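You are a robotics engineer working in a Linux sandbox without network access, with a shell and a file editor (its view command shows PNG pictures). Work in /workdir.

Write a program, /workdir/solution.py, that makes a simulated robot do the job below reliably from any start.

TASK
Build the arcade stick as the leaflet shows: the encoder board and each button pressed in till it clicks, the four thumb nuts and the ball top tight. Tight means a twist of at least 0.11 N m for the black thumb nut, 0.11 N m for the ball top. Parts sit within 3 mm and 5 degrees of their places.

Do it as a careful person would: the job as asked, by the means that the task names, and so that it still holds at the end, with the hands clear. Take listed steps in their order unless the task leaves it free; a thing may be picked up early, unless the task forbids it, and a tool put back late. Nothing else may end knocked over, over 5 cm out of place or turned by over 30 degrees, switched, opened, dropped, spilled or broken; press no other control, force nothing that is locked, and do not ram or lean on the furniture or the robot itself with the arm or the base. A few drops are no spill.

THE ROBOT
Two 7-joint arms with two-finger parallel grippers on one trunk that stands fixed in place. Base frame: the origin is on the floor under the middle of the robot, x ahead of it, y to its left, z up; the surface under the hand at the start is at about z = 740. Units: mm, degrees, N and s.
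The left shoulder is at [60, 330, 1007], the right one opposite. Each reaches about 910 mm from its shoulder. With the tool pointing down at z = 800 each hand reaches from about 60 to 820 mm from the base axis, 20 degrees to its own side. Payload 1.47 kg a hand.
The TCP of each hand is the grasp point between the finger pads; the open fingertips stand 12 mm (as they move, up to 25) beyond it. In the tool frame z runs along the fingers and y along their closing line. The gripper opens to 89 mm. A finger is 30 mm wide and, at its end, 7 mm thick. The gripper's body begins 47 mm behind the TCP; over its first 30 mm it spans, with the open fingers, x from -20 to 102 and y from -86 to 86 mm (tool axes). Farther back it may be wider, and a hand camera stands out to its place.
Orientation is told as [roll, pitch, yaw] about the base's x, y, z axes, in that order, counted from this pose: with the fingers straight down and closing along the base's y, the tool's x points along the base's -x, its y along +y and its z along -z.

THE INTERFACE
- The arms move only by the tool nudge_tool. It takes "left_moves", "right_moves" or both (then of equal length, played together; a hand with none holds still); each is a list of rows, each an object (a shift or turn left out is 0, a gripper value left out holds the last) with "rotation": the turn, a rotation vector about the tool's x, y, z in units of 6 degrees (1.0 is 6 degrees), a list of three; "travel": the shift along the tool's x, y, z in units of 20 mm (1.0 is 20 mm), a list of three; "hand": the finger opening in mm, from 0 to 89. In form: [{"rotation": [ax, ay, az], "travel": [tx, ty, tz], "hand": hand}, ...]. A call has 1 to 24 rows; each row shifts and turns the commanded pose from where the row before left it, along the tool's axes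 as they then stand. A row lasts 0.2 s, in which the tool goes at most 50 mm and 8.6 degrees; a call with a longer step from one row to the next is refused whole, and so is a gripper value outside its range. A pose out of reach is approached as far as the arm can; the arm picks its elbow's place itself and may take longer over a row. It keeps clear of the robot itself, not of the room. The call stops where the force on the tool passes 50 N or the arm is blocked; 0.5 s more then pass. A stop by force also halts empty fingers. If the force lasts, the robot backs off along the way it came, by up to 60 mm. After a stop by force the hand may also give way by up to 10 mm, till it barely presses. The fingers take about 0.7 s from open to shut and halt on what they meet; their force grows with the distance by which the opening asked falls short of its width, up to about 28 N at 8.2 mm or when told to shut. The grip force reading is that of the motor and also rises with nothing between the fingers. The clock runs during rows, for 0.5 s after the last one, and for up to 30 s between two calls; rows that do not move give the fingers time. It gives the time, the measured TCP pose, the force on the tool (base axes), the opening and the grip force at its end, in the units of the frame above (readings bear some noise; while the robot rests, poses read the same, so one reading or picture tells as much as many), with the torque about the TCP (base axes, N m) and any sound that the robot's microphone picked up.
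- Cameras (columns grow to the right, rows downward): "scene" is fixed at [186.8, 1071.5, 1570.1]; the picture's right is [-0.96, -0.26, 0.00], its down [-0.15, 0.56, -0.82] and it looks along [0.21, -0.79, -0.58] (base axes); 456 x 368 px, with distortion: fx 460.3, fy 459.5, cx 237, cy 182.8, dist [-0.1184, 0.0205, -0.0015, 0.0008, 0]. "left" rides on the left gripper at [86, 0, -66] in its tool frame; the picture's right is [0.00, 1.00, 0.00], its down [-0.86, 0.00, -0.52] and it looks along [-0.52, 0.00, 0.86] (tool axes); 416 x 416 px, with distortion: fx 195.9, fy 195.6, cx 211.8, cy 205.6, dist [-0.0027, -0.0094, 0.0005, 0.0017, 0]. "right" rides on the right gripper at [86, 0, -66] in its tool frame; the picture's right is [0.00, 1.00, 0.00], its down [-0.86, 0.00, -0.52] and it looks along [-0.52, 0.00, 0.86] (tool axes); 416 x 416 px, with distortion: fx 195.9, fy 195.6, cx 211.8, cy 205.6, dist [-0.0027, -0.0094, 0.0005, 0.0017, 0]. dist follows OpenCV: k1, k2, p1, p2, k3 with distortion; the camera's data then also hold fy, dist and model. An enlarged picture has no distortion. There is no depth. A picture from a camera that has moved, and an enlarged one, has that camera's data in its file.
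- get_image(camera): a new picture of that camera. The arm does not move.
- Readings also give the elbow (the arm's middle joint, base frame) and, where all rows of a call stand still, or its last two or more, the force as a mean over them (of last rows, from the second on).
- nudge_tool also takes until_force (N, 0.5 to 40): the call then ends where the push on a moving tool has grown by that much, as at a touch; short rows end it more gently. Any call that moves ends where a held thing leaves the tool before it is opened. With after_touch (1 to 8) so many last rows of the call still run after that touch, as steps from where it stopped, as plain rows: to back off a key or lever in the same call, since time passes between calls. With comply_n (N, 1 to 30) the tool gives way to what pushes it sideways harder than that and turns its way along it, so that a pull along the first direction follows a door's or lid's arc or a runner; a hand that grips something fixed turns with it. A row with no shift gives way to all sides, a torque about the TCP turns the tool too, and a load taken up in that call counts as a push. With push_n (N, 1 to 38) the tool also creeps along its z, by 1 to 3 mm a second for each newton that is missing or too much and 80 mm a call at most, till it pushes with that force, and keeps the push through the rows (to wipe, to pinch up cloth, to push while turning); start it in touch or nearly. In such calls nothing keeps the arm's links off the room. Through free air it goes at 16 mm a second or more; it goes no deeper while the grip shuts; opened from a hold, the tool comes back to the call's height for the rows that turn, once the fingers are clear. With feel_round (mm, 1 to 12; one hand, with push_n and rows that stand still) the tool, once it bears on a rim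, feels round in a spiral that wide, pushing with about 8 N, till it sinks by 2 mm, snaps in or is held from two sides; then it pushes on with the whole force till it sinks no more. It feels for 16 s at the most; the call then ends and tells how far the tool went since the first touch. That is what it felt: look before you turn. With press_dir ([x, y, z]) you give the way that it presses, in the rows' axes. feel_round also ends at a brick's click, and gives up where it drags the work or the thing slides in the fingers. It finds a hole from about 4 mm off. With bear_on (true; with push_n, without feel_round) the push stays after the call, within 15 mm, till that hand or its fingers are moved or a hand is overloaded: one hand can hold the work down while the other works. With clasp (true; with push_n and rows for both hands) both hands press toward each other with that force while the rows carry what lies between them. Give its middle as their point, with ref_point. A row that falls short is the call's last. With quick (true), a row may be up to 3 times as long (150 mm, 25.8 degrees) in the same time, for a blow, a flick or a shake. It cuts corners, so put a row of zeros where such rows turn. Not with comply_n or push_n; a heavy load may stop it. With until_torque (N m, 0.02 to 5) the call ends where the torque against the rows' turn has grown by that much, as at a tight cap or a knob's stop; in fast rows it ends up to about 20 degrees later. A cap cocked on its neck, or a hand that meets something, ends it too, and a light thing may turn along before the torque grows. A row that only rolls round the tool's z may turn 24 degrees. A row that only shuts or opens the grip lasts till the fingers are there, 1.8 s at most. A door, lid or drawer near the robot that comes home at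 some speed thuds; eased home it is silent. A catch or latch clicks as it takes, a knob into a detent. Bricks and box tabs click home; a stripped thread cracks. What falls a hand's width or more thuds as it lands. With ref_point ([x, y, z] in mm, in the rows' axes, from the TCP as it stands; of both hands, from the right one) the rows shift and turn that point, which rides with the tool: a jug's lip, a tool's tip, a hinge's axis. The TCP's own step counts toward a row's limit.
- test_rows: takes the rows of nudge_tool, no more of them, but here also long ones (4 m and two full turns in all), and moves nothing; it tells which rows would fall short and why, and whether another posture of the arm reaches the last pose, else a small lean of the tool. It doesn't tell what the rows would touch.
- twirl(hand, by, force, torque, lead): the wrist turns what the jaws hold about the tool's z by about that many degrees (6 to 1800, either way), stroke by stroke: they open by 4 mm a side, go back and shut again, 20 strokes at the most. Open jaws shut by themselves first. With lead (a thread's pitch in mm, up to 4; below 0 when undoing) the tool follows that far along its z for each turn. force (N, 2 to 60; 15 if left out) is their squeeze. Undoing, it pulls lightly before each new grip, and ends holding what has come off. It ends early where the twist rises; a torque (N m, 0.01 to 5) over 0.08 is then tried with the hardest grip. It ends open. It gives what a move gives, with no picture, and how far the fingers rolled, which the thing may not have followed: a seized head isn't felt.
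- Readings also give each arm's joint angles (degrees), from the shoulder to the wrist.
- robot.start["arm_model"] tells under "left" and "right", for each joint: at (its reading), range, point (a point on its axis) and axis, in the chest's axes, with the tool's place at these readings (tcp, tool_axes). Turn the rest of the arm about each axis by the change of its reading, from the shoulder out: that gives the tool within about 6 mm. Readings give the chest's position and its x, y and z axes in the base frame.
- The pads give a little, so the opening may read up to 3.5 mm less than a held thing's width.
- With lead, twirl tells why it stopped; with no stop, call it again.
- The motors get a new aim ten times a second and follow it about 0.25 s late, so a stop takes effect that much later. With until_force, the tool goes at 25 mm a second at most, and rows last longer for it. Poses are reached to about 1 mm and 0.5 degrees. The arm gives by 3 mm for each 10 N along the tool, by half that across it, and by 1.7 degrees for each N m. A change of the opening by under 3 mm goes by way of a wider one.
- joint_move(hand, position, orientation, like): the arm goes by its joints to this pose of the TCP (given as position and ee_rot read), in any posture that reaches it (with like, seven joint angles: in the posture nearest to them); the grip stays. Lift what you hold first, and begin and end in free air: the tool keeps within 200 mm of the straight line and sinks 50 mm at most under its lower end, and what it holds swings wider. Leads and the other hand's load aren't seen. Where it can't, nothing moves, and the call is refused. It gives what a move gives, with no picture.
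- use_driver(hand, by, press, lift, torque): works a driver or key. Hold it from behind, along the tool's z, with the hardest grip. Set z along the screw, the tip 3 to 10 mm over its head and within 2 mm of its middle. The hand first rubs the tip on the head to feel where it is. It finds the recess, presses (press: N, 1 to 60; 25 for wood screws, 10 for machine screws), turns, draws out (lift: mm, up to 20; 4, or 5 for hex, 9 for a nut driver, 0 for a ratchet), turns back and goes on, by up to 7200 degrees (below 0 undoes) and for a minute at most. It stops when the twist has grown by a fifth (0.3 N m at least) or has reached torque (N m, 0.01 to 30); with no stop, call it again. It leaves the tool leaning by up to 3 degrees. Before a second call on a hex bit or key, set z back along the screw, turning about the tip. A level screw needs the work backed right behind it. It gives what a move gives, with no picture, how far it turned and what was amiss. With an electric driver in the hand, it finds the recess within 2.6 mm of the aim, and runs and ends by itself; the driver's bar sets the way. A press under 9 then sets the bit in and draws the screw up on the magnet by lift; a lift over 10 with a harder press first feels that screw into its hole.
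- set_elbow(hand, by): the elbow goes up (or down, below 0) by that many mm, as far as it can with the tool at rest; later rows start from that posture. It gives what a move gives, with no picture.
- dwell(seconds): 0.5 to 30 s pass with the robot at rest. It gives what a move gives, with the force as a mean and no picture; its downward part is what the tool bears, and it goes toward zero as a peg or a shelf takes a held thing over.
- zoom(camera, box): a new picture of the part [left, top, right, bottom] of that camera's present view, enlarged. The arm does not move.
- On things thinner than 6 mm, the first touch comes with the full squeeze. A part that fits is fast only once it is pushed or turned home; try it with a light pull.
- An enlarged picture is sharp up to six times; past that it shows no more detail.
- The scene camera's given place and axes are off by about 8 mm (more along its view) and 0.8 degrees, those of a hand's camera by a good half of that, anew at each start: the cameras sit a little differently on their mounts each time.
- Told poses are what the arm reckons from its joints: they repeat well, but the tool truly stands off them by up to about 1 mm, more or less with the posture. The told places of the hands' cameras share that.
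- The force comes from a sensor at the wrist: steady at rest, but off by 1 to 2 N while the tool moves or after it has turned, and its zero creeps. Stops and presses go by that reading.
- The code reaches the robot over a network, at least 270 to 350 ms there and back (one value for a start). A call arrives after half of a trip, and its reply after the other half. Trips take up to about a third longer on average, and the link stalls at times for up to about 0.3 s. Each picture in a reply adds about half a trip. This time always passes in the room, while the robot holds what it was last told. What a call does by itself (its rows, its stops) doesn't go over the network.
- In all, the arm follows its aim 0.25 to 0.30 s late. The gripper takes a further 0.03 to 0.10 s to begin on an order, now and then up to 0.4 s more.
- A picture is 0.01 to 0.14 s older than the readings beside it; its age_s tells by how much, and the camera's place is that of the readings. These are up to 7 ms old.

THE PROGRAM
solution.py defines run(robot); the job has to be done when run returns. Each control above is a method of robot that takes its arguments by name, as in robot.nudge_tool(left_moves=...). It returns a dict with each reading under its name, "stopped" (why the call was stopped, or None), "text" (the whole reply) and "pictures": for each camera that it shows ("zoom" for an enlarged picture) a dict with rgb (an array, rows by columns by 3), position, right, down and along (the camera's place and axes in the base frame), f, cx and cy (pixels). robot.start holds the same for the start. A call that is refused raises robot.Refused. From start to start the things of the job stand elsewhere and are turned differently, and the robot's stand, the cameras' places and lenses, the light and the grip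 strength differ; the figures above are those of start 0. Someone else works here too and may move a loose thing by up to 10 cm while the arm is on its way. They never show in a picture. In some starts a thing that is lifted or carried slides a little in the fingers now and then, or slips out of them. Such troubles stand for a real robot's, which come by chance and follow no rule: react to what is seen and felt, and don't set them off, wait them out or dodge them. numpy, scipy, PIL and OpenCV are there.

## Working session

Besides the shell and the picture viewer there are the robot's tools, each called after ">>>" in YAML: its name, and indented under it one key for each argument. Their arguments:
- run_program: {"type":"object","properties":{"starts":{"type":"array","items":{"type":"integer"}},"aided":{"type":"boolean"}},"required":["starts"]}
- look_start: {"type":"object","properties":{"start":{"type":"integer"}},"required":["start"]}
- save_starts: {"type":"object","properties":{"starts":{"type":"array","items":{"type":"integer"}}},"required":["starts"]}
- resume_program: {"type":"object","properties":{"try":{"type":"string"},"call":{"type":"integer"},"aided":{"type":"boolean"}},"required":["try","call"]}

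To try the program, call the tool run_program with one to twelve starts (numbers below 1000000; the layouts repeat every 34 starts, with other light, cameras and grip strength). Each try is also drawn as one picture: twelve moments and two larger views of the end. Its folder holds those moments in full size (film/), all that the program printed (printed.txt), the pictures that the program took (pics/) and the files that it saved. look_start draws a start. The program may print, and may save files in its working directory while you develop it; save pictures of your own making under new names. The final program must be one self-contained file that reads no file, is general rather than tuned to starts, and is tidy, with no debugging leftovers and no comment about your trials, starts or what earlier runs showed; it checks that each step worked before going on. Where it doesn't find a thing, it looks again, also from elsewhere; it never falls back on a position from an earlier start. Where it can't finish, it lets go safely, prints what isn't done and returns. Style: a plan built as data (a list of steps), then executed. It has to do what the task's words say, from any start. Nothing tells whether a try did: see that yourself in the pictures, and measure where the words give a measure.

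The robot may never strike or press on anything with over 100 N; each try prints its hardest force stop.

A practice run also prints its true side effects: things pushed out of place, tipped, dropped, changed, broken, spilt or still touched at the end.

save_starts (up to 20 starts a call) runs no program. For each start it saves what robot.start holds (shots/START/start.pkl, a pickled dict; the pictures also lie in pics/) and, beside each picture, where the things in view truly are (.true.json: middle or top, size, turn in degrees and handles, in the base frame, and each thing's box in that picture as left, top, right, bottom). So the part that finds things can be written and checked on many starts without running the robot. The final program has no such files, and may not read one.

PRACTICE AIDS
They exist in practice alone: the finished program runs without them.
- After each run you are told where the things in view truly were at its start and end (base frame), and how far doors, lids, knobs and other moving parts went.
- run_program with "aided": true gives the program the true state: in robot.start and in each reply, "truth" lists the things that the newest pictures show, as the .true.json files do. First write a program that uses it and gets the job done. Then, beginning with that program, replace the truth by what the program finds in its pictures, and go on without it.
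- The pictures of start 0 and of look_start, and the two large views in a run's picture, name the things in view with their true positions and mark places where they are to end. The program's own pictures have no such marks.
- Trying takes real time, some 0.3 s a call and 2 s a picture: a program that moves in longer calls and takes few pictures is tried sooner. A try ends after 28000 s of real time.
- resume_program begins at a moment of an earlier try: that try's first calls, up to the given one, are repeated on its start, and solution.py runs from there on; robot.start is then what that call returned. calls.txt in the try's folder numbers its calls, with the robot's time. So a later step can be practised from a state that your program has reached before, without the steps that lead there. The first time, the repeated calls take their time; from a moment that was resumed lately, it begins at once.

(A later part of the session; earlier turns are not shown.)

```bash
cd /workdir && cat src/30_know.py src/40_arm.py
```

```text
# ---------------------------------------------------------------- recognising parts

FREE = np.eye(6)
LEVEL = FREE[[0, 1, 5]]
HUES = {"red": 0, "yellow": 50, "green": 130, "blue": 222}
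SURE = 1.0          # the score of a part that has been seen closely
SMALL_PARTS = (LARGE, BALL, SMALL, NUT, SLEEVE)


@dataclass(eq=False)
class Thing:
    kind: Kind
    pose: Pose
    colour: str = ""
    score: float = 0.0

    @property
    def hull(self):
        return self.pose(self.kind.hull)

    @property
    def foot(self):
        return vec(*self.pose.p[:2], self.hull[:, 2].min())

    @property
    def blocks(self):
        top = Pose(vec(*self.pose.p[:2], self.hull[:, 2].max()), turn(Z * self.pose.yaw))
        if self.kind.profile:
            return [Block(top, radius=norm((self.hull - top.p)[:, :2]).max())]
        half = vec(*self.kind.size[:2]) / 2
        if self.kind is LEVER:
            return [Block(top + Z * -43, half), Block(top, radius=5)]
        return [Block(top, half)]

    @property
    def lies(self):
        return abs(self.pose.axis[2]) < 0.6

    def matches(self, kind, colour):
        return self.kind is kind and colour in ("", self.colour)

    def overlaps(self, other):
        return any(a.blocks[0].aside(b.pose.p) < min(b.kind.size[0] / 3, 5) for a, b in ((self, other), (other, self)))


def doubt(thing):
    return -thing.score


def grid_of(*ranges):
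    """All combinations of values; a range is 0 or (half its width, its step)."""
    axes = [np.arange(-(r[0] // r[1]), r[0] // r[1] + 1) * r[1] if r else [0.0] for r in ranges]
    return np.stack(np.meshgrid(*axes), -1).reshape(-1, len(ranges))


def best_change(views, thing, changes):
    """The thing after that one of the changes of its pose with which its edges match the views best."""
    turns = Rotation.from_rotvec(changes[:, 3:], degrees=True).as_matrix() if changes[:, 3:].any() else None
    scores = 0
    for view in views:
        edges = placed(thing.kind.edges(view, thing.pose), thing.pose)
        uv, normal = view.trace(edges)
        if turns is None:
            uv = uv + (view.project(thing.pose.p + changes[:, :3]) - view.project(thing.pose.p))[:, None]
        else:
            uv = view.project((edges[:, :3] - thing.pose.p) @ turns.transpose(0, 2, 1) + thing.pose.p + changes[:, None, :3])
        scores = scores + sample(view.grain, uv).reshape(len(uv), -1) @ doubled(normal).ravel() / len(edges)
    return replace(thing, pose=thing.pose.varied(changes[scores.argmax()]), score=scores.max() / len(views))


def refine(views, thing, freedom, reaches=(1.6, 0.9, 0.6)):
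    """Fits the thing's edges to the views along the rows of freedom; the score is the share that is found."""
    pose = thing.pose
    for reach in reaches:
        parts = []
        for view in views:
            edges, scale = placed(thing.kind.edges(view, pose), pose), view.scale(pose.p)
            found, normal, seen = match_edges(view, edges, max(1.5, reach * scale))
            trust = seen * np.clip(4 * (sample(view.grain, found) * doubled(normal)).sum(1) - 0.5, 0, 1)
            points, normal = edges[:, :3], normal / max(1.0, 0.4 * scale)
            moves = freedom[:, None, :3] + np.cross(np.radians(freedom[:, None, 3:]), points - pose.p)
            uv = view.project(points)
            parts.append((((view.project(points + moves) - uv) * normal).sum(2).T, ((found - uv) * normal).sum(1), trust))
        slopes, misses, trust = map(np.concatenate, zip(*parts))
        x = np.zeros(len(freedom))
        for slack in (3 * reach, 2 * reach, reach, reach):
            weighted = slopes.T * trust / (1 + ((misses - slopes @ x) / slack) ** 2)
            x = np.linalg.solve(weighted @ slopes + 0.02 * np.eye(len(x)), weighted @ misses)
        shares = [np.mean(trust * np.exp(-(misses - slopes @ x) ** 2)) for slopes, misses, trust in parts]
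        pose = pose.varied(x @ freedom)
    return replace(thing, pose=pose, score=(np.mean(shares) + np.min(shares)) / 2)


def in_depth(first, second, thing):
    """Finds the height and lean of a thing that fits the first view; the views may disagree a little sideways."""
    ray = unit(thing.pose.p - first.pose.p)
    across = unit(np.cross(ray, thing.pose.p - second.pose.p))
    ways = vec([*ray, 0, 0, 0], [*across, 0, 0, 0], *FREE[3:5])
    if thing.kind.leans:
        thing = best_change([first, second], thing, grid_of((30, 2), 0, (24, 4), (24, 4)) @ ways)
        thing = best_change([first, second], thing, grid_of((3, 1), (3, 1), (3, 1), 0, 0, (3, 1.5)))
        return refine([first, second], thing, FREE, (2.5, 1.6, 0.9, 0.6))
    moved = best_change([second], thing, grid_of((26, 0.7), (2, 0.25), 0, 0) @ ways)
    slack = across * ((moved.pose.p - thing.pose.p) @ across)
    second = copy.copy(second)
    second.pose += -slack
    return refine([first, second], replace(moved, pose=moved.pose + -slack), FREE[[0, 1, 2, 5]])


def recognise(views, kinds, foot, levels=(), reach=10.0):
    """The best guess at what rests near foot. With two views, guesses that rest on one of the levels go first."""
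    first, guesses = views[0], []
    step = np.clip(3 / first.scale(foot), 0.8, 1.4)
    shifts = grid_of((reach, step), (reach, step), 0, 0, 0, 0)
    for kind in kinds:
        rough = sorted((best_change([first], Thing(kind, rest + foot), shifts) for rest in kind.rests), key=doubt)
        for thing in rough[:3] + [t for t in rough[3:] if kind.profile and abs(t.pose.axis[2]) > 0.9]:
            thing = refine([first], thing, FREE if kind.leans and len(views) == 1 else LEVEL, (2, 1))
            if len(views) == 2:
                thing = in_depth(*views, thing)
                rise = min((level - thing.foot[2] for level in levels), key=abs, default=99)
                if abs(rise) < 2.2 and not kind.leans:
                    thing.pose = Pose(first.on_level(first.project(thing.pose.p), thing.pose.p[2] + rise), thing.pose.R)
                elif not kind.leans:
                    thing.score *= 0.7
            guesses.append(thing)
    best = min(guesses, key=doubt)
    return replace(best, colour=colour_at(first, best.pose.p, 0.42 * min(best.kind.size[:2])))


def colour_at(view, point, radius):
    """Names the colour round a point by its richest pixels, or its tone by what lies about it."""
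    uv, scale = view.project(point), view.scale(point)
    disc = np.vstack([circle(0, 0, 0, radius * share, 0, 16)[:, :2] for share in (0.4, 0.6, 0.8, 1)])
    pixels = sample(view.rgb, uv + disc * scale)
    richness = np.ptp(pixels, axis=1) / (pixels.max(1) + 25)
    if np.percentile(richness, 75) > 0.38:
        hue = cv2.cvtColor(pixels[richness >= np.median(richness)].mean(0)[None, None], cv2.COLOR_RGB2HSV)[0, 0, 0]
        return min(HUES, key=lambda name: abs(wrap(hue - HUES[name])))
    around = np.percentile(sample(view.gray, uv + circle(0, 0, 0, radius + 14, 0)[:, :2] * scale), 70)
    return ("black", "gray", "white")[np.searchsorted([0.7, 1.05], np.median(pixels) / around)]


def blobs(view, z):
    """Places at height z where something small differs from its ground."""
    grid = ground_of(view, z, 2.0)
    uv = view.project(grid)
    top = np.uint8(np.minimum(sample(view.tones, uv), 255))
    places = []
    for window, spread in ((31, 4.5), (17, 2.0)):
        odd = np.minimum(norm(np.float32(top) - cv2.medianBlur(top, window)) / 30, 1)
        odd = cv2.GaussianBlur(odd, (0, 0), spread) * view.inside(uv, 6)
        for place in grid[(odd >= cv2.dilate(odd, np.ones((9, 9)))) & (odd > 0.22 + 0.012 * (31 - window))]:
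            if all(norm(place - other) > 9 for other in places):
                places.append(place)
    return places


def lookalikes(colour):
    return [kind for kind in SMALL_PARTS if colour in kind.colours]


def stands_out(view, thing):
    """How far the thing differs from its ground on all sides, and that ground is plain: 0 to 1."""
    middle, ways = view.project(thing.pose.p), circle(0, 0, 0, 1, 0, 24)[:, :2]
    rim = view.project(thing.hull) - middle
    rim = rim[(rim @ ways.T).argmax(0)]
    inner, outer = sample(view.tones, middle + 0.75 * rim), sample(view.tones, middle + rim + 6 * ways * view.scale(thing.pose.p))
    plain = (norm(outer[:, None] - outer) < 30).mean(1).max()
    return np.minimum(norm(inner - outer) / 14, 1).mean() ** 2 * (1 + plain) / 2


def small_thing(view, foot):
    """A guess at what a blob of the view is, by its colour and its edges."""
    thing = recognise([view], lookalikes(colour_at(view, foot + Z * 8, 7)), foot, reach=9)
    if thing.kind in (NUT, SLEEVE):
        thing.score *= stands_out(view, thing)
    thing.score *= thing.colour in thing.kind.colours
    return thing


def single_thing(view, kind, level):
    """The best match in the view for a part that there is only one of, with its foot at that height."""
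    middle = Pose(vec(*view.pose.p[:2], level + kind.size[2] / 2))
    edges, pitch = kind.edges(view, middle), 4.0 if kind is PANEL else 2.0
    pose, _ = search_level(view, edges, middle.p[2] + np.median(edges[:, 2]), range(0, kind.symmetry or 1, 5), pitch)
    return refine([view], Thing(kind, Pose(vec(*pose.p[:2], middle.p[2]), pose.R)), LEVEL, (2 * pitch, 2, 1))


def in_fingers(view, thing):
    """A held thing as its hand's camera sees it; its distance from the camera is taken on trust."""
    ray, closing = unit(thing.pose.p - view.pose.p), view.tool.R[:, 1]
    ways = vec([*np.cross(closing, ray), 0, 0, 0], [*closing, 0, 0, 0], [*ray, 0, 0, 0], [0, 0, 0, *closing])
    ways[3] *= thing.kind is not BALL
    unmoved = refine([view], thing, ways)
    moved = best_change([view], thing, grid_of((12, 0.3), 0, (6, 3), 0) @ ways)
    moved = refine([view], best_change([view], moved, grid_of((3, 0.3), 0, (4, 2), (24, 3)) @ ways), ways)
    seen = moved if moved.score > unmoved.score + 0.05 else unmoved
    return replace(seen, pose=seen.pose + ray * ((thing.pose.p - seen.pose.p) @ ray))


def dark_spot(view, ball):
    """The direction from the ball's middle to the spot that looks most like its hole, and how dark that is."""
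    ball = refine([view], ball, view.pose.R.T[:2] @ FREE[:3], (2.5, 1.6, 0.9))
    radius, spots = ball.kind.size[0] / 2, grid_of((68, 1.5), (68, 1.5), 0)
    turns = swing(Z, view.pose.p - ball.pose.p) @ Rotation.from_rotvec(spots[norm(spots) < 68], degrees=True).as_matrix()

    def ring(span):
        ways = unit(circle(0, 0, radius, span, 0, 12)[:, :3])
        return sample(view.rgb, view.project(ball.pose.p + radius * ways @ turns.transpose(0, 2, 1))).T
    red, green, _ = ring(4.6)
    darkness = 1 - (ring(1.9)[0].mean(0) + 8) / (np.percentile(np.clip(2 * (red - green), 0, red), 20, axis=0) + 8)
    return turns[darkness.argmax(), :, 2], darkness.max()


def with_hole(views, ball):
    """The ball with its axis through the hole that one of the views shows; None if they show none."""
    way, darkness = max((dark_spot(view, ball) for view in views), key=lambda spot: spot[1])
    return replace(ball, pose=Pose(ball.pose.p, swing(-Z, way))) if darkness > 0.22 else None


# ---------------------------------------------------------------- arms

JOINT_LOW = vec(-170, -63, -170, 28, -160, -85, -171)
JOINT_HIGH = vec(170, 110, 170, 177.5, 160, 170, 171)


class Trouble(Exception):
    """Something did not go as it should; the step may be tried again."""


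class NoWay(Trouble):
    """The arm cannot go there; nothing has moved."""


class Missing(Trouble):
    """A part has gone astray near a place; the step must begin anew."""

    def __init__(self, text, place):
        super().__init__(text)
        self.place = place


def fingertip(opening):
    """How far the fingertips stand beyond the TCP: they swing on their links."""
    return np.sqrt(54.7 ** 2 - (opening / 2 - 9.5) ** 2) - 29.5


def rows_of(path):
    changes = [a.inv @ b for a, b in zip(path, path[1:])]
    return [{"travel": (change.p / 20).tolist(), "rotation": (turn_of(change.R) / 6).tolist()} for change in changes]


class Chain:
    """An arm's kinematics, with the elbow kept in an upright plane."""

    def __init__(self, model, chest):
        self.at, self.points, self.axes = vec(*model["at"]), chest(model["point"]), unit(model["axis"] @ chest.R.T)
        self.tool = chest @ Pose(vec(*model["tcp"]), vec(*model["tool_axes"]).T)
        self.shoulder = self.points[0]
        self.corner = vec(-np.inf, -np.inf)

    def forward(self, joints):
        link, points, axes = Pose(np.zeros(3)), [], []
        for point, axis, change in zip(self.points, self.axes, joints - self.at):
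            points.append(link(point))
            axes.append(link.R @ axis)
            link = link @ Pose(np.zeros(3)).turned(turn(axis * change), point)
        return link @ self.tool, np.array(points), np.array(axes)

    def wrist_roll(self, joints):
        """How far the last joint has turned the tool about its z."""
        return joints[6] * np.sign(self.axes[6] @ self.tool.axis)

    def wall_gap(self, points):
        """What the elbow and the wrist among the joints' points leave free to the room's corner."""
        return (points[3:5, :2] - self.corner).min() - 100

    def within_reach(self, pose):
        wrist = pose(Z * -247) - self.shoulder
        return norm(wrist) < 718 and norm(wrist[:2]) > 200

    def solve(self, pose):
        """Joint angles that reach the pose with room to spare, or None."""
        if not self.within_reach(pose):
            return None
        bearing, sense, free = heading(pose(Z * -247) - self.shoulder), np.sign(self.axes[0, 2]), [0, 1, 3, 4, 5, 6]
        joints = vec(sense * bearing, 10, 0, 120, 0, 50, sense * (180 - (pose.yaw - bearing) % 360))
        for _ in range(25):
            tool, points, axes = self.forward(joints)
            miss = np.r_[(pose.p - tool.p) / 300, cv2.Rodrigues(pose.R @ tool.R.T)[0].ravel()]
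            if np.abs(miss).max() < 1e-3:
                joints[6] = wrap(joints[6])
                fits = (joints > JOINT_LOW).all() and (joints < JOINT_HIGH).all() and self.wall_gap(points) > 0
                return joints if fits else None
            jacobian = np.vstack([np.cross(axes, tool.p - points).T / 300, axes.T])[:, free]
            step = np.degrees(np.linalg.solve(jacobian.T @ jacobian + 1e-3 * np.eye(6), jacobian.T @ miss))
            joints[free] += step * min(1, 25 / np.abs(step).max())
        return None


class Arm:
    """One arm with its gripper and camera."""

    def __init__(self, robot, name):
        start = robot.start
        self.robot, self.name = robot, name
        self.chain = Chain(start["arm_model"][name], Pose(vec(*start["chest position"]), vec(*start["chest axes"]).T))
        self.side = np.sign(self.chain.shoulder[1])
        self.skew = Pose(np.zeros(3))       # where this arm takes the case to be, in the frame that both agree on
        self.mount = np.zeros(7)
        self.camera_bias = np.zeros(6)
        self.held, self.clicked, self.parked = None, False, False
        self.note(start)
        self.aim = self.pose

    def note(self, reply):
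        def reading(key):
            return np.array(reply[f"{self.name}_{key}"], float)
        attitude = Rotation.from_euler("xyz", reading("ee_rot"), degrees=True).as_matrix()
        self.pose = Pose(reading("position"), attitude @ TOOL_DOWN)
        self.opening, self.joints = float(reading("gripper_width")), reading("joint angles")
        self.stopped, self.text = reply["stopped"], reply["text"]
        self.jolted = "left the tool" in (self.stopped or "")
        self.clicked |= bool(re.search("heard:.*(snap|click)", self.text))

    def call(self, control, aim=None, **arguments):
        try:
            reply = getattr(self.robot, control)(**arguments)
        except self.robot.Refused as refusal:
            raise NoWay(f"{control} was refused: {refusal}") from None
        self.note(reply)
        self.keep_aim(aim or self.pose)
        if self.held and self.opening < 4:
            lost, self.held = self.held, None
            raise Missing(f"the {lost.kind.name} has slipped out of the fingers", self.pose.p)
        return reply

    def keep_aim(self, aim):
        """Follows the commanded pose, from which the next rows count."""
        self.parked = False
        self.aim = Pose(self.pose.p if self.stopped or norm(aim.p - self.pose.p) > 12 else aim.p,
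                        self.pose.R if aim.turn_to(self.pose) > 1.5 else aim.R)

    def play(self, rows, aim=None, **options):
        self.call("nudge_tool", aim, **{f"{self.name}_moves": rows}, **options)

    def move(self, *poses, step=45.0, opening=None, **options):
        """Goes through the poses on straight lines; tells whether nothing stopped it."""
        grip = {} if opening is None else {"hand": float(opening)}
        for _ in range(40):
            path = [self.aim]
            for pose in poses:
                path += between(path[-1], pose, step, 8.0)
            part = path[:25]
            self.play([row | grip for row in rows_of(part)], part[-1], **options)
            if self.stopped and not self.jolted:
                break
            poses = path[self.nearest(part):] if self.jolted else path[25:]
            if not poses:
                return True
        return False

    def nearest(self, poses):
        return np.argmin([norm(pose.p - self.pose.p) + pose.turn_to(self.pose) for pose in poses])

    def swing_to(self, pose):
        """Goes by the joints, through free air."""
        joints = self.chain.solve(pose)
        if joints is None:
            raise NoWay("a pose is out of reach")
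        for _ in range(3):
            self.call("joint_move", pose, hand=self.name, position=pose.p.tolist(),
                      orientation=roll_pitch_yaw(pose.R @ TOOL_DOWN), like=joints.tolist())
            if not self.jolted:
                break
        if self.stopped:
            raise Trouble(f"the {self.name} arm was stopped: {self.stopped}")

    def roll(self, by):
        count = int(abs(by) / 22) + 1
        self.play([{"rotation": [0, 0, float(by / count / 6)]}] * count, self.aim @ Pose(np.zeros(3), turn(Z * by)))

    def go(self, *poses, **options):
        """A move that nothing should stop."""
        if len(poses) == 1 and norm(poses[0].p - self.aim.p) < 0.2 and poses[0].turn_to(self.aim) < 0.2:
            return
        if not self.move(*poses, **options):
            raise Trouble(f"the {self.name} arm was stopped: {self.stopped}")

    def home_in(self, *poses, **options):
        """Goes to each pose in turn, making good what it was off before."""
        for pose in poses:
            self.aim = Pose(self.pose.p, self.aim.R)
            self.go(pose, **options)

    def feel(self, pose, step=1.0, force=2.0):
        """Goes toward the pose till it is held up twice at one place; tells how far it fell short."""
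        way, short = unit(pose.p - self.aim.p), np.inf
        for _ in range(8):
            arrived = self.move(pose, step=step, until_force=force)
            before, short = short, (pose.p - self.pose.p) @ way
            if arrived or short < 0.7 or before - short < 0.7:
                break
        return short

    def grip(self, opening):
        self.play([{"hand": float(np.clip(opening, 0, 89))}], self.aim)

    def take(self, thing, width):
        """Shuts the fingers on the thing."""
        self.grip(0)
        if abs(self.opening - width) > 3:
            raise Missing(f"the fingers did not close on the {thing.kind.name}", thing.pose.p)
        hold = self.pose.inv @ thing.pose
        self.held = replace(thing, pose=hold + -Y * hold.p[1])

    def release(self, by=6.0):
        self.held = None
        self.grip(self.opening + by)

    def halfway(self, end):
        """A station on the joints' way to the pose, at which the tool has not sunk."""
        joints = self.chain.solve(end)
        middle = end if joints is None else self.chain.forward((self.joints + joints) / 2)[0]
        return middle + Z * max(0, (self.pose.p + end.p)[2] / 2 - middle.p[2])

    def effort(self, *poses):
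        """How far the joints must go to the first of the poses; infinite if they cannot go through them all."""
        way = []
        for pose in poses:
            joints = self.chain.solve(pose)
            if joints is None or (way and np.abs(joints - way[-1]).max() > 100):
                return np.inf
            way.append(joints)
        return np.abs(way[0] - self.joints).max() + 3 * max(0, abs(way[-1][6]) - 100)

    def look(self, point=None, width=0.0):
        """A picture that many mm wide round the point, or of all that the fingers leave free."""
        lens = self.robot.start["pictures"][self.name]
        side = lens["rgb"].shape[1]
        middle, half = vec(side / 2, 0), side * (width or 0.28)
        if point is not None:
            local = (self.pose @ CAMERA.varied(self.mount[:6])).inv(point)
            half = np.clip(width / 2 * lens["f"] / local[2], side / 13, side / 2)
            middle = local[:2] / local[2] * lens["f"] + [lens["cx"], lens["cy"]]
        half = int(half)
        u, v = (int(value) for value in np.clip(middle, half, side - half))
        picture = self.robot.zoom(camera=self.name, box=[u - half, v - half, u + half, v + half])["pictures"]["zoom"]
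        axes = Rotation.from_matrix(np.column_stack([picture["right"], picture["down"], picture["along"]]))
        tool = Pose(vec(*picture["position"]), axes.as_matrix()) @ CAMERA.inv
        return View(picture, tool.varied(-self.camera_bias), self.mount)
```

```bash
cd /workdir && cat src/45_room.py src/50_grasp.py
```

```text
# ---------------------------------------------------------------- keeping clear

@cache
def hand_points(opening):
    """Points on the outside of the hand in the tool frame, and the margin that each one needs."""
    half, tip = opening / 2, fingertip(opening)

    def mirrored(xs, ys, zs):
        return [(x, s * y, z) for x in xs for y in ys for z in zs for s in (-1, 1)]
    fingers = (mirrored((-15.7, -10, -5, 0, 5, 10, 15.7), (half, half + 6.5), (tip,))
               + mirrored((-15.7, 15.7), (half, half + 6.5), (tip - 12, tip - 25, tip - 38))
               + mirrored((-8, 0, 8), (half + 12.5,), (tip - 7, tip - 22, tip - 38)))
    body = (mirrored((-15, 15), (half + 18,), (tip - 42,)) + mirrored((-7, 7), (half + 32, half + 47), (tip - 55,))
            + mirrored((-30, -15, 0, 15, 30), (8, 24, 46), (-47,)) + mirrored((-64, -48), (6, 18), (-78,))
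            + mirrored((70, 86, 102), (6, 17), (-56,)) + mirrored((112,), (17,), (-85,))
            + mirrored((-64, 45), (35,), (-130, -250)))
    return np.array(fingers + body, float), np.repeat([0.0, 6.0], [len(fingers), len(body)])


def clearance(blocks, pose, opening):
    """The least gap between the hand and the blocks, up to 30 mm."""
    points, margins = hand_points(round(opening))
    points = pose(points)
    lowest = points[:, 2].min()
    return min([30.0] + [(block.distance(points) - margins).min() for block in blocks
                         if block.top > lowest - 36 and block.aside(pose.p) < 200])


def swing_gap(arm, route, blocks):
    """The least gap that the arm leaves when its joints take it evenly from pose to pose of the route."""
    gap, start = np.inf, arm.joints
    for end in map(arm.chain.solve, route):
        if end is None:
            return -np.inf
        for joints in np.linspace(start, end, int(np.abs(end - start).max() / 15) + 6)[1:]:
            tool, points, _ = arm.chain.forward(joints)
            gap = min(gap, arm.chain.wall_gap(points), clearance(blocks, tool, arm.opening))
        start = end
    return gap


def low_over(blocks, poses, arm):
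    """The poses at the heights at which the hand and its load just pass the blocks, rising and sinking only once."""
    hand, margins = hand_points(round(arm.opening))
    heights = []
    for pose in poses:
        load = replace(arm.held, pose=pose @ arm.held.pose)
        points = np.vstack([pose(hand), load.foot])
        reach = 8 + np.r_[margins, norm((load.hull - load.foot)[:, :2]).max()]
        heights.append(max((block.top + 9 + pose.p[2] - points[block.aside(points) < reach, 2]).max(initial=0) for block in blocks))
    heights = maximum_filter1d(heights, 3)
    heights = np.minimum(np.maximum.accumulate(heights), np.maximum.accumulate(heights[::-1])[::-1])
    return [Pose(vec(*pose.p[:2], height), pose.R) for pose, height in zip(poses, heights)]


class Room:
    """The table as far as it is known: the work mat's fixtures round the case, and the parts."""

    def __init__(self, case, arms):
        self.case = self.mat = case
        self.columns = [Block(Pose(arm.chain.shoulder + Z * 400), radius=70) for arm in arms]
        self.loose, self.fitted = [], {}
        self.changed = []       # places round which something has moved
        self.empty = []         # places where a guess came to nothing
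        for arm in arms:
            arm.chain.corner = case([*CORNER, 0])[:2]

    def box(self, xs, ys, top):
        return Block(self.mat @ Pose(vec(np.mean(xs), np.mean(ys), top)), (np.ptp(xs) / 2, np.ptp(ys) / 2))

    @property
    def closed(self):
        return any(thing.kind is PANEL for thing in self.fitted.values())

    @property
    def likely(self):
        return [thing for thing in self.loose if thing.score > (0.45 if thing.kind in SMALL_PARTS else 0.55)]

    @property
    def grounds(self):
        """What a part can lie on: the case, the mat and the table."""
        return [Block(self.case + Z * (DECK if self.closed else FLOOR), CASE_HALF),
                self.box(*MAT_EXTENT, MAT), self.box(*TABLE_EXTENT, TABLE)]

    @property
    def holes(self):
        """The button holes that are open in the deck."""
        places = [self.case([*hole, DECK]) for hole in sum(LARGE_HOLES.values(), SMALL_HOLES)] * self.closed
        return [Block(Pose(place), radius=15) for place in places
                if all(norm(thing.pose.p - place) > 10 for thing in self.fitted.values() if thing.kind.profile)]

    @property
    def walls(self):
        if self.closed:
            return self.grounds[:1]
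        ends = corners(CASE_HALF[0] - 8, CASE_HALF[1] - 8)
        return [Block(self.case @ Pose((a + b) / 2), np.abs(a - b)[:2] / 2 + 8) for a, b in zip(ends, np.roll(ends, 1, 0))] + [
            Block(self.case @ Pose(vec(*SHAFT, -33)), (30, 30))]

    def levels(self, point):
        """The heights at which something may rest near the point."""
        blocks = self.grounds + [self.box(*stand) for stand in STANDS]
        cover = max((block.top for block in blocks if block.aside(point) < -14), default=0)
        sunk = [self.case.p[2] + DECK - BUTTON_DEPTH] * any(hole.aside(point) < -5 for hole in self.holes)
        return [block.top for block in blocks if block.aside(point) < 14 and block.top >= cover] + sunk

    def foot_of(self, view, point):
        """Where a small thing would stand that is seen in the direction of the point."""
        for ground in self.grounds:
            place = view.on_level(view.project(point), ground.top + 8)
            if ground.aside(place) < 0:
                return place - Z * 8
        return None

    def obstacles(self, target=None):
        """All that stands on the mat or round it, but the target; what stands round it begins beyond the target."""
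        own = self.mat.inv(target.hull) if target else np.zeros((1, 3))
        low, high = own.min(0), own.max(0)
        leaflet = max(MAT_EXTENT[0][1], high[0] + 12)
        blocks = [self.box((leaflet + 20 * k, 700), LEAFLET_SPAN, MAT + 25 * k + 15) for k in range(10)]
        blocks += [self.box(TABLE_EXTENT[0], (-900, min(TRAY_EDGE, low[1] + 4)), TABLE + 40),
                   self.box(TABLE_EXTENT[0], (max(BASKET_EDGE, high[1] - 4), 900), TABLE + 60),
                   self.box((-900, 900), (-1200, CORNER[1] + 15), 2000),
                   *self.walls, *self.columns]
        blocks += [Block(self.case @ Pose(vec(*stud, 12)), radius=3) for stud in STUDS]
        blocks += [self.box(*stand) for stand in STANDS]
        things = self.likely + list(self.fitted.values())
        return blocks + [block for thing in things if thing is not target for block in thing.blocks]

    def blocks(self, target=None):
        return self.grounds + self.obstacles(target)

    def above(self, pose, held=None):
        """The tool's pose, raised till the hand and its load are higher than all parts."""
        points = hand_points(20)[0] if held is None else np.vstack([hand_points(20)[0], held.hull])
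        ceiling = max([self.case.p[2] + 42] + [thing.hull[:, 2].max() for thing in self.fitted.values()]) + 10
        return pose + Z * max(0, ceiling - pose(points)[:, 2].min())

    def overhang(self, thing):
        """The shift that takes the thing from under the rims of the tray and the basket."""
        ys = self.mat.inv(thing.hull)[:, 1]
        return self.mat.R[:, 1] * np.clip(max(0, TRAY_EDGE - ys.min()) + min(0, BASKET_EDGE - ys.max()), -6, 6)

    def ways(self, start, end):
        """Lines over the table from start to end, first those that keep off the case, where a fallen part may be lost."""
        ring, own = vec(*CASE_HALF, 0) + 35, self.case.inv(end)
        side = np.argmax((np.abs(own) - ring)[:2])
        own[side] = np.copysign(ring[side], own[side])
        stations, lines = self.case(corners(*ring[:2])), []
        for count, gate in itertools.product(range(3), ([], [self.case(own)])):
            for stops in itertools.permutations(stations, count):
                ends = [start, *stops, *gate, end]
                lines.append(np.vstack([start] + [np.linspace(a, b, int(norm((b - a)[:2]) / 16) + 2)[1:]
                                                  for a, b in zip(ends, ends[1:])]))
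        risks = self.grounds[:1] + self.holes
        return sorted(lines, key=lambda line: len(line) + 2 * sum(np.sum(block.aside(line) < 12) for block in risks))

    def move_case(self, case):
        for thing in self.fitted.values():
            thing.pose = case @ self.case.inv @ thing.pose
        self.case = case

    def is_fitted(self, thing):
        return any(norm((thing.pose.p - other.pose.p)[:2]) < (other.kind.size[0] / 2 if other.kind.profile else 10)
                   for other in self.fitted.values() if other.kind is thing.kind or other.kind in (NUT, LARGE, SMALL))

    def note(self, thing):
        """Enters a guess at a loose part, unless a better one of its class is in its place."""
        kinds = SMALL_PARTS if thing.kind in SMALL_PARTS else [thing.kind]
        rivals = [other for other in self.loose if other.kind in kinds and other.overlaps(thing)]
        if all(thing.score > other.score for other in rivals) and not self.is_fitted(thing):
            self.loose = [other for other in self.loose if other not in rivals] + [thing]

    def settle(self, thing):
        """Enters a part that is known for sure, in the stead of all guesses that it rules out."""
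        def ruled_out(other):
            if other.kind is thing.kind and thing.kind not in SMALL_PARTS:
                return True
            if other.score >= SURE:
                return norm(other.pose.p - thing.pose.p) < 10
            return other.overlaps(thing) and (other.kind in SMALL_PARTS or other.score < 0.55)
        thing.score = SURE
        self.loose = [other for other in self.loose if not ruled_out(other)] + [thing]

    def forget(self, thing):
        self.loose = [other for other in self.loose if other is not thing]

    def scan(self, view):
        """Enters all that looks like a part in a view from above."""
        feet = [self.foot_of(view, place) for place in blobs(view, self.mat.p[2] + MAT + 8)]
        things = [single_thing(view, kind, self.mat.p[2] + level) for kind, levels in SINGLE_LEVELS.items()
                  if all(thing.kind is not kind for thing in self.fitted.values()) for level in levels]
        covers = [Block(self.case, CASE_HALF)] * (not self.closed) + [
            thing.blocks[0] for thing in things + self.loose if thing.kind is PANEL and thing.score > 0.5]
        feet = [foot for foot in feet if foot is not None and all(cover.aside(foot) > 0 for cover in covers)]
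        things += [small_thing(view, foot) for foot in feet]
        if not self.fitted:
            chips = [foot for foot in feet if np.sum(norm(feet - foot) < 42) > 2
                     and colour_at(view, foot + Z * 8, 7) in ("black", "blue")]
            things += [recognise([view], [BOARD], foot, reach=14) for foot in chips]
        for thing in sorted(things, key=doubt):
            thing.score *= 0.7 ** sum(norm((place - thing.pose.p)[:2]) < 9 for place in self.empty)
            on_seat = thing.kind in (LEVER, WASHER) and norm(self.case.inv(thing.pose.p)[:2] - SHAFT) < 12
            if thing.score > 0.33 and self.grounds[-1].aside(thing.pose.p) < 0 and not on_seat:
                self.note(thing)


# ---------------------------------------------------------------- grasps

PAD = 15.7          # half the width of a finger
HAND_GAP = 1.2      # what each of two hands leaves free beside a part's waist
BALL_TILT = 30      # how far the hand may lean to take or leave a ball that has rolled


@dataclass(eq=False)
class Grasp:
    pose: Pose
    width: float
    cost: float
    opening: float = 0.0
    gap: float = 0.0


def holds(thing):
    """The ways to hold the thing: cost, tool axes, the point between the fingertips, and which end is held."""
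    kind, pose = thing.kind, thing.pose
    if kind is BALL:
        pose = Pose(pose.p, swing(Z, pose.axis, BALL_TILT))
    elif thing.lies:
        # One end of a lying part is left sticking out at the back of the hand, for the other hand to take.
        for end, depth, shift in itertools.product((-1, 1), (6, 4.5, 3), (0, 6) if kind is SLEEVE else (0,)):
            along = pose.axis * end
            closing = unit(np.cross(along, Z))
            axes = np.column_stack([along, closing, np.cross(along, closing)])
            yield 1.5 * (end + 1) + 6 - depth + shift / 3, axes, pose(Z * kind.waist) + axes @ [PAD + HAND_GAP + shift, 0, depth], end
        return
    for yaw, aside in itertools.product(range(90, 450, kind.symmetry or 15), (0, 6, -6, 11, -11)):
        cost = 0 if aside == 0 else 3 + abs(aside) / 5
        if pose.axis[2] < 0:
            axes = pose.R @ turn(Z * yaw)
            yield cost, axes, pose(Z * (kind.waist - HAND_GAP)) + axes[:, 0] * aside, -1
            continue
        for (rise, z), lean in itertools.product(enumerate(np.linspace(*kind.grip_z, 3)), (0, 10, -10, 20, -20)):
            axes = pose.R @ down(yaw, lean)
            yield cost + 1.2 * rise + abs(lean) / 4, axes, pose(Z * z) + axes[:, 0] * aside, 1


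def best_grasp(arm, thing, blocks, failed):
    """The grasp that is plainest and keeps clearest of the blocks, unlike those that failed; None if out of reach."""
    grasps, best = [], None
    for cost, axes, tips, end in holds(thing):
        width = thing.kind.width(end)
        grasps += [Grasp(Pose(tips - axes[:, 2] * fingertip(width), axes), width, cost + extra, width + play)
                   for play, extra in ((11, 0), (7, 1), (4, 2.5))]
    for grasp in sorted(grasps, key=lambda g: g.cost):
        if best and grasp.cost >= best.cost:
            break
        if not arm.chain.within_reach(grasp.pose):
            continue
        grasp.gap = clearance(blocks, grasp.pose, grasp.opening)
        grasp.cost += max(0, 3.5 - grasp.gap) ** 2 / 2
        grasp.cost += 5 * sum(norm(pose.p - grasp.pose.p) < 15 and abs(pose.R[:, 1] @ grasp.pose.R[:, 1]) > 0.85
                              for pose in failed)
        if best is None or grasp.cost < best.cost:
            grasp.cost += arm.effort(grasp.pose + Z * 110, grasp.pose) / 200
            if grasp.cost < (best.cost if best else np.inf):
                best = grasp
    return best


def hook(side, roll, along, yaw):
    """The tool's pose in the panel's frame, and its opening, with a long edge caught between its slanted fingers."""
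    opening = (3.7 + 7 * np.cos(np.radians(roll))) / np.sin(np.radians(roll))
    axes = turn(Y * side * roll) @ down(yaw)
    lower_pad = vec(0, np.sign(axes[0, 1]) * side * opening / 2, fingertip(opening) - 7)
    return Pose(vec(side * CASE_HALF[0], along, -1.5) - axes @ lower_pad, axes), opening


class Clasp:
    """Both hands on the panel's long edges, each gap mm outside its edge."""
    OPEN, SHUT = 5.0, -3.0
    BALANCE = 4.5       # where the panel's weight acts, along its y

    def __init__(self, arms, panel, route, blocks):
        """Chooses how to hook on so that the hands keep clear and can follow the route."""
        self.arms, self.panel, self.gap, options = arms, panel, self.OPEN, []
        for shift in (0, 8, -8):
            hooks = [self.best_hook(arm, self.BALANCE + shift, route, blocks) for arm in arms]
            options.append((sum(grasp.cost for grasp in hooks) + abs(shift) / 4, hooks))
        self.hooks = dict(zip(arms, min(options, key=lambda option: option[0])[1]))

    def best_hook(self, arm, along, route, blocks):
        side, grasps = np.sign(self.panel.R[1, 0] + 0.5 * self.panel.R[0, 0]) * arm.side, []
        for roll, yaw in itertools.product((22, 26, 18, 30), (90, 270)):
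            pose, opening = hook(side, roll, along, yaw)
            if arm.effort(*(place @ pose for place in route)) < np.inf:
                gap = clearance(blocks, self.panel @ (pose + X * side * self.OPEN), opening)
                grasps.append(Grasp(pose, 0, abs(roll - 22) / 4 + max(0, 3.5 - gap) ** 2, opening, gap))
        if not grasps:
            raise Trouble("the panel's way is out of reach")
        return min(grasps, key=lambda grasp: grasp.cost)

    def tool(self, arm, panel=None, gap=None):
        pose = self.hooks[arm].pose
        return (panel or self.panel) @ (pose + X * np.sign(pose.p[0]) * (self.gap if gap is None else gap))

    def move(self, panel, gap, step, **options):
        """Takes both hands along with the panel's pose; tells whether nothing stopped them."""
        path = between(self.panel, panel, step, 2.5, int(abs(gap - self.gap)))
        states, first = list(zip(path, np.linspace(self.gap, gap, len(path) + 1)[1:])), self.arms[0]
        while part := states[:24]:
            ways = {arm: [self.tool(arm, *state) for state in part] for arm in self.arms}
            rows = {f"{arm.name}_moves": rows_of([arm.aim] + way) for arm, way in ways.items()}
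            reply = first.call("nudge_tool", **rows, **options)
            for arm, way in ways.items():
                arm.note(reply)
                arm.keep_aim(way[-1])
            if first.stopped:
                self.panel, self.gap = part[first.nearest(ways[first])]
                self.panel += Z * np.mean([arm.pose.p[2] - self.tool(arm).p[2] for arm in self.arms])
                return False
            (self.panel, self.gap), states = part[-1], states[24:]
        return True

    def go(self, panel, gap, step):
        """A move that nothing should stop. If the panel rattles in the fingers, it goes on when it is seen there."""
        for _ in range(8):
            if self.move(panel, gap, step):
                return
            if not self.arms[0].jolted or not self.bears_panel():
                break
        raise Trouble(f"the hands were stopped with the panel: {self.arms[0].stopped}")

    def lower(self, panel, step, force):
        for _ in range(8):
            if self.move(panel, self.SHUT, step, until_force=force) or not self.arms[0].jolted:
                return

    def bears_panel(self):
        seen = self.sight(self.panel)
        return seen.score > 0.2 and abs(seen.pose.p[2] - self.panel.p[2]) < 4

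    def sight(self, panel):
        """The panel as both cameras see it near that pose."""
        views = [arm.look(panel(Y * 50 * np.sign(self.hooks[arm].pose.R[1, 0])), 220) for arm in self.arms]
        return refine(views, Thing(PANEL, panel), FREE, (6, 3, 1.6, 0.9))
```

```bash
cd /workdir && cat src/60_finder.py src/80_plan.py
```

```text
# ---------------------------------------------------------------- looking about

RIM_HEIGHT = 740 - TABLE
SURVEY = [(x, y, 350) for x, y in ((115, -335), (-120, -335), (-120, -55), (-120, 235), (115, 235), (115, -55))]
SEARCH = [(x, y, 290) for y in (-400, -200, 0, 200, 370) for x in (-170, 0, 190)]


class Finder:
    """Moves the hands' cameras about and keeps the model of the room up to date."""

    def __init__(self, robot):
        self.arms = Arm(robot, "left"), Arm(robot, "right")
        self.room = None

    def other(self, arm):
        return self.arms[arm is self.arms[0]]

    def by_reach(self, *places):
        """The arms in the order in which they suit the first place, and the others if they can."""
        def strain(arm):
            strains = [abs(norm((place - arm.chain.shoulder)[:2]) - 460) for place in places]
            return max(150, strains[0], min(max(strains), 240)) + strains[0] / 100 + 20 * arm.parked
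        return sorted(self.arms, key=strain)

    def use(self, arm):
        """Gives that arm the table to itself."""
        self.park(self.other(arm))
        return arm

    def park(self, arm):
        if not arm.parked:
            self.travel(arm, Pose(arm.chain.shoulder + [350, 25 + 65 * arm.side, 300], down(180)))
            arm.parked = True

    def rise(self, arm):
        arm.go(self.room.above(arm.aim, arm.held), step=20)

    def travel(self, arm, pose, target=None, opening=None):
        """Goes over everything on the table to the pose, or to the first place above it that is as high."""
        blocks, end = self.room.blocks(target), self.room.above(pose, arm.held)
        self.rise(arm)
        straight = between(arm.aim, end, 30, 8)
        if len(straight) > 4 or abs(arm.joints[2]) > 25 or any(clearance(blocks, place, 60) < 0 for place in straight[:-1]):
            self.swing_over(arm, end, blocks)
        arm.go(end, step=30, opening=opening)
        if opening is not None and abs(arm.opening - opening) > 1:
            arm.grip(opening)
        if norm(arm.pose.p - end.p) > 6:
            raise NoWay(f"the {arm.name} arm falls short of a pose")

    def swing_over(self, arm, end, blocks):
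        """Goes by the joints to the pose or to just above it, by the first route that is clear and that the robot takes."""
        start, hub = arm.pose, arm.chain.shoulder + [340, -130 * arm.side, 20]
        routes = [[end], [arm.halfway(end), end], [start + Z * 70, end + Z * 70], [Pose(hub, start.R), end],
                  [Pose(hub, end.R), end], [Pose(hub, start.R), Pose(hub, end.R), end], [Pose(hub, down(180)), end]]
        least = min(6, arm.chain.wall_gap(arm.chain.forward(arm.joints)[1]),
                    *(clearance(blocks, place, arm.opening) for place in (start, end))) - 3
        for route in routes:
            if swing_gap(arm, route, blocks) > least:
                with contextlib.suppress(NoWay):
                    return [arm.swing_to(place) for place in route]
        raise NoWay(f"the {arm.name} arm finds no clear way")

    def view_from(self, arm, point, height, slant=0, leans=(13, 0, 26, -12), yaws=range(0, 360, 30), target=None):
        """Brings the camera that high over the point and slant aside; tells whether the arm can."""
        blocks, options = self.room.obstacles(target), []
        near = sorted((block for block in blocks if block.aside(point) > 0), key=lambda block: block.aside(point))[:6]
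        for (rank, lean), yaw, aside in itertools.product(enumerate(leans), yaws, {slant, 0.7 * slant}):
            axes, eye = down(yaw, lean), point + turn(Z * yaw) @ [-aside, 0, height]
            pose = self.room.above(Pose(eye - axes @ CAMERA.p, axes))
            sight = np.linspace(point + Z * 2, eye, 40)[:20]
            free = min(block.aside(sight[sight[:, 2] < block.top]).min(initial=20) for block in near) if slant > 0 else 20
            options.append((150 * rank + 6 * abs(slant - aside) + 40 * (20 - free) + pose.turn_to(arm.pose), pose))
        fits = (pose for _, pose in sorted(options, key=lambda option: option[0])
                if clearance(blocks, pose, 80) > 6 and arm.effort(pose) < np.inf)
        for pose in itertools.islice(fits, 4):
            with contextlib.suppress(NoWay):
                self.travel(arm, pose, target, opening=80)
                return True
        return False

    def find_case(self):
        """Finds the case in a wide view, and at which end the lever's seat is."""
        arm, axes = self.use(self.arms[0]) if self.room else self.arms[0], down(180, 13)
        for x, y in ((460, 110), (400, 300), (560, 110)):
            arm.swing_to(Pose(vec(x, y, RIM_HEIGHT + 315) - axes @ CAMERA.p, axes))
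            view = arm.look(None, 0.5)
            case, score = search_level(view, RIM, RIM_HEIGHT, range(-90, 90, 3), 3.0, view.rgb @ MAT_TINT)
            if score > 0.6:
                view, shifts = arm.look(case.p, 300), grid_of((6, 1), (6, 1), 0, 0, 0, 0)
                ends = [Thing(LEVER_SEAT, case.varied(vec(0, 0, 0, 0, 0, yaw))) for yaw in (0, 180)]
                return max(ends, key=lambda end: best_change([view], end, shifts).score).pose
        raise Trouble("the case is not to be seen")

    def calibrate(self, arm):
        """Finds how the camera sits on the hand from views of the case's rim, and feels that rim's height."""
        case, views, biases = self.room.case, [], []
        bearing = heading(case.p - arm.chain.shoulder)
        arm.mount, arm.camera_bias = np.zeros(7), np.zeros(6)
        for yaw, lean, slant in ((180, 13, 0), (120, 30, -30), (45, 13, 0), (240, 0, 30), (315, 13, 0)):
            if any(self.view_from(self.use(arm), case.p, 260, slant, (lean, lean + 10, lean - 10), [bearing + turned])
                   for turned in (yaw, (yaw + 180) / 2)):
                views.append(arm.look(case.p, 340))
                biases.append(views[-1].tool.p - arm.pose.p)
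        if len(views) < 3:
            raise Trouble("the case cannot be seen from enough sides")
        arm.mount, case, share = calibrate(views, case)
        if share < 0.5:
            raise Trouble("the views of the case do not agree")
        bias = np.mean(biases, axis=0)
        rim = self.probe(arm, case([2 - CASE_HALF[0], 30 * arm.side, 0]) - bias, 8, 8)
        if abs(rim) > 5:
            raise Trouble("the case's rim is not where it was seen")
        arm.camera_bias[:3] = bias - Z * rim
        return case + -arm.camera_bias[:3]

    def probe(self, arm, point, above, below):
        """Feels with shut fingers how far over the point the first thing is, between these limits."""
        poses = sorted((Pose(point + Z * fingertip(0), down(yaw)) for yaw in arm.aim.yaw + np.arange(0, 360, 45)),
                       key=arm.pose.turn_to)
        pose = next((pose for pose in poses if arm.effort(pose) < np.inf), poses[0])
        self.travel(arm, pose + Z * (above + 5), opening=0)
        arm.home_in(pose + Z * (above + 2), step=10)
        return arm.feel(pose + Z * -below) - below

    def watch_case(self, arm):
        """Follows the case, which may have been shifted."""
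        room = self.room
        if self.view_from(self.use(arm), room.case.p, 260):
            rise = Z * (DECK if room.closed else -1)
            seen = refine([arm.look(room.case.p, 340)], Thing(OUTLINE, room.case @ arm.skew + rise), LEVEL, (4, 2, 1))
            if seen.score < 0.55:
                view = arm.look(None, 0.5)
                pose, _ = search_level(view, OUTLINE.marks, seen.pose.p[2], room.case.yaw + np.arange(-45, 46, 3), 3.0)
                seen = refine([arm.look(pose.p, 340)], Thing(OUTLINE, pose), LEVEL, (6, 3, 2, 1))
            if seen.score > 0.55:
                room.move_case((seen.pose + -rise) @ arm.skew.inv)

    def scan(self, x, y, height):
        point = self.room.mat([x, y, MAT])
        for arm, yaws in itertools.product(self.by_reach(point + Y * 60), (range(0, 360, 90), range(0, 360, 30))):
            if self.view_from(self.use(arm), point, height, leans=(13, 4, 22), yaws=yaws):
                return self.room.scan(arm.look())
        return None

    def inspect(self, arm, guess):
        """What two close views show in the place of the guess, or None."""
        kind, room = guess.kind, self.room
        kinds = [kind] if kind not in SMALL_PARTS else list(dict.fromkeys([kind] + lookalikes(guess.colour)))
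        width, height = max(110, 1.2 * max(kind.size) + 40), 300 if kind is PANEL else 215
        if not self.view_from(self.use(arm), guess.foot, height, target=guess):
            return None
        top = arm.look(guess.pose.p, width)
        if kind is PANEL:
            thing = single_thing(top, kind, guess.foot[2])
        else:
            feet = [vec(*guess.foot[:2], level) for level in room.levels(guess.foot)
                    if abs(level - guess.foot[2]) > 5 and guess.score < SURE]
            thing = min((recognise([top], kinds, foot, reach=16) for foot in [guess.foot] + feet), key=doubt)
        if thing.score < 0.3 or not self.view_from(arm, thing.foot, height - 10, 135, (0, 12, -12), target=guess):
            return None
        views = [top, arm.look(thing.pose.p, width)]
        if kind is PANEL:
            thing = refine(views, thing, FREE, (8, 4, 2, 1))
        else:
            seats = [guess.foot[2]] * (guess in room.fitted.values())
            thing = recognise(views, kinds, thing.foot, room.levels(thing.foot) + seats, reach=8)
        if thing.kind is BALL:
            unmoved = kind is BALL and norm(thing.pose.p - guess.pose.p) < 4
            thing = with_hole(views, thing) or replace(thing, pose=Pose(thing.pose.p, (guess if unmoved else thing).pose.R))
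        return thing if thing.score > 0.3 and thing.colour in (thing.kind.colours or [thing.colour]) else None

    def confirm(self, guess, *places, strict=True):
        """Replaces a guess at a loose part by what is really there, seen by the arm that suits the places."""
        thing = self.inspect(self.by_reach(guess.pose.p, *places)[0], guess)
        self.room.forget(guess)
        if thing and not self.room.is_fitted(thing) and thing.score > strict * (0.48 if thing.lies else 0.38):
            self.room.settle(thing)
            return thing
        self.room.empty.append(guess.pose.p)
        self.room.changed += [guess.pose.p] * bool(guess.score > 0.6)
        return None

    def best_guess(self, kind, colour):
        """The loose thing that is most likely such a part, or None. One that has fallen on the case goes first."""
        def promise(thing):
            if thing.matches(kind, colour):
                return thing.score + (thing.score > 0.55 and room.grounds[0].aside(thing.pose.p) < 0)
            alike = thing.score < SURE and thing.kind in SMALL_PARTS and thing.colour in ([colour] if colour else kind.colours)
            return 0.8 * thing.score * alike

        room = self.room
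        while room.changed:
            self.scan(*np.clip(room.mat.inv(room.changed.pop()), min(SEARCH), max(SEARCH)))
        return max(filter(promise, room.loose), key=promise, default=None)

    def find(self, kind, colour, *places):
        """Such a loose part, freshly seen. Where none is known, it looks over the table again."""
        for viewpoints, strict in ((SEARCH, True), (SURVEY + SEARCH, False)):
            last = self.room.mat.inv(min(self.arms, key=lambda arm: arm.parked).pose.p)
            for viewpoint in [None] + sorted(viewpoints, key=lambda point: norm(point[:2] - last[:2])):
                if viewpoint:
                    self.scan(*viewpoint)
                while guess := self.best_guess(kind, colour):
                    thing = self.confirm(guess, *places, strict=strict)
                    if thing and thing.matches(kind, colour):
                        return thing
            self.room.empty.clear()
        raise Trouble(f"no {colour} {kind.name} is to be found".replace("  ", " "))

    def look_round(self, ball):
        """Seeks the hole of a ball that may have rolled, from low views on four sides."""
        arm = self.use(self.by_reach(ball.pose.p)[0])
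        for yaw in range(0, 360, 90):
            if self.view_from(arm, ball.foot, 170, 220, (-12, 0), (yaw - 20, yaw, yaw + 20), ball):
                if seen := with_hole([arm.look(ball.pose.p, 110)], ball):
                    ball.pose = Pose(ball.pose.p, seen.pose.R)
                    return


# ---------------------------------------------------------------- the plan

@dataclass(eq=False)
class Fit:
    """How a kind of part goes in. Heights count from where it ends."""
    z: float            # of its middle, in the case's frame
    actions: tuple
    entry: float = 0    # where it can first touch its seat
    caught: float = 0   # under this it has gone in
    deepest: float = 0  # how far the hand takes it
    lead: float = 0     # its thread's pitch
    rubs: bool = False  # its fit is so close that it is rubbed round on the rim


@dataclass(eq=False)
class Step:
    title: str
    actions: tuple
    kind: Kind = None
    colour: str = ""
    seat: Pose = None
    fit: Fit = None


PRESSED = Fit(-2.35, (Builder.insert, Builder.let_go, Builder.press), entry=18.4, caught=14.8, deepest=12.4)
FITS = {
    BOARD: Fit(-39.3, (Builder.insert, Builder.snap_held, Builder.let_go, Builder.look_over), 8, 2.5, -2),
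    LEVER: Fit(-4, (Builder.insert, Builder.let_go, Builder.look_over), entry=17, caught=2.5, deepest=-3),
    PANEL: Fit(1.5, (Builder.lay_panel, Builder.feel_panel)),
    NUT: Fit(10, (Builder.insert, Builder.tighten), entry=9, caught=6.3, deepest=1, lead=0.7),
    LARGE: PRESSED,
    SMALL: PRESSED,
    SLEEVE: Fit(15, (Builder.insert, Builder.let_go, Builder.look_over), entry=43.5, caught=3, deepest=-2, rubs=True),
    WASHER: Fit(4, (Builder.insert, Builder.let_go, Builder.look_over), entry=39, caught=20, deepest=3.5),
    BALL: Fit(49.1, (Builder.insert, Builder.tighten), entry=10.4, caught=8.7, deepest=4, lead=1.0),
}


def fitting(kind, place, colour=""):
    fit = FITS[kind]
    title = f"fit the {colour + ' ' * bool(colour)}{kind.name} at {place}"
    return Step(title, fit.actions + (Builder.follow_case,), kind, colour, Pose(vec(*place, fit.z)), fit)


PLAN = [
    Step("find the case and the parts", (Builder.get_ready, Builder.survey)),
    fitting(BOARD, (0, -42)),
    fitting(LEVER, SHAFT),
    fitting(PANEL, (0, 0)),
    *(fitting(NUT, stud) for stud in STUDS),
    *(fitting(LARGE, hole, colour) for colour, holes in LARGE_HOLES.items() for hole in holes),
    *(fitting(SMALL, hole) for hole in SMALL_HOLES),
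    fitting(SLEEVE, SHAFT),
    fitting(WASHER, SHAFT),
    fitting(BALL, SHAFT),
]
ATTEMPTS = 8


def perform(builder, step):
    """Does the step's actions. One that fails is tried again; if the part has gone astray, all are."""
    actions = list(step.actions)
    for builder.attempt in range(ATTEMPTS):
        try:
            if builder.attempt and builder.room:
                builder.recover()
            while actions:
                actions[0](builder, step)
                actions.pop(0)
            return True
        except Trouble as trouble:
            print(f"{step.title}: {trouble}")
            if isinstance(trouble, Missing):
                builder.room.fitted.pop(step, None)
                builder.room.changed.append(trouble.place)
                actions = list(step.actions)
    return False


def run(robot):
    builder = Builder(robot)
    undone = list(PLAN)
    while undone and perform(builder, undone[0]):
        undone.pop(0)
    try:
        if builder.room:
            builder.recover()
            for arm in builder.arms:
                builder.park(arm)
    except Trouble as trouble:
        print(f"the hands could not be drawn back: {trouble}")
    print("not done: " + "; ".join(step.title for step in undone) if undone else "the arcade stick is built")
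```

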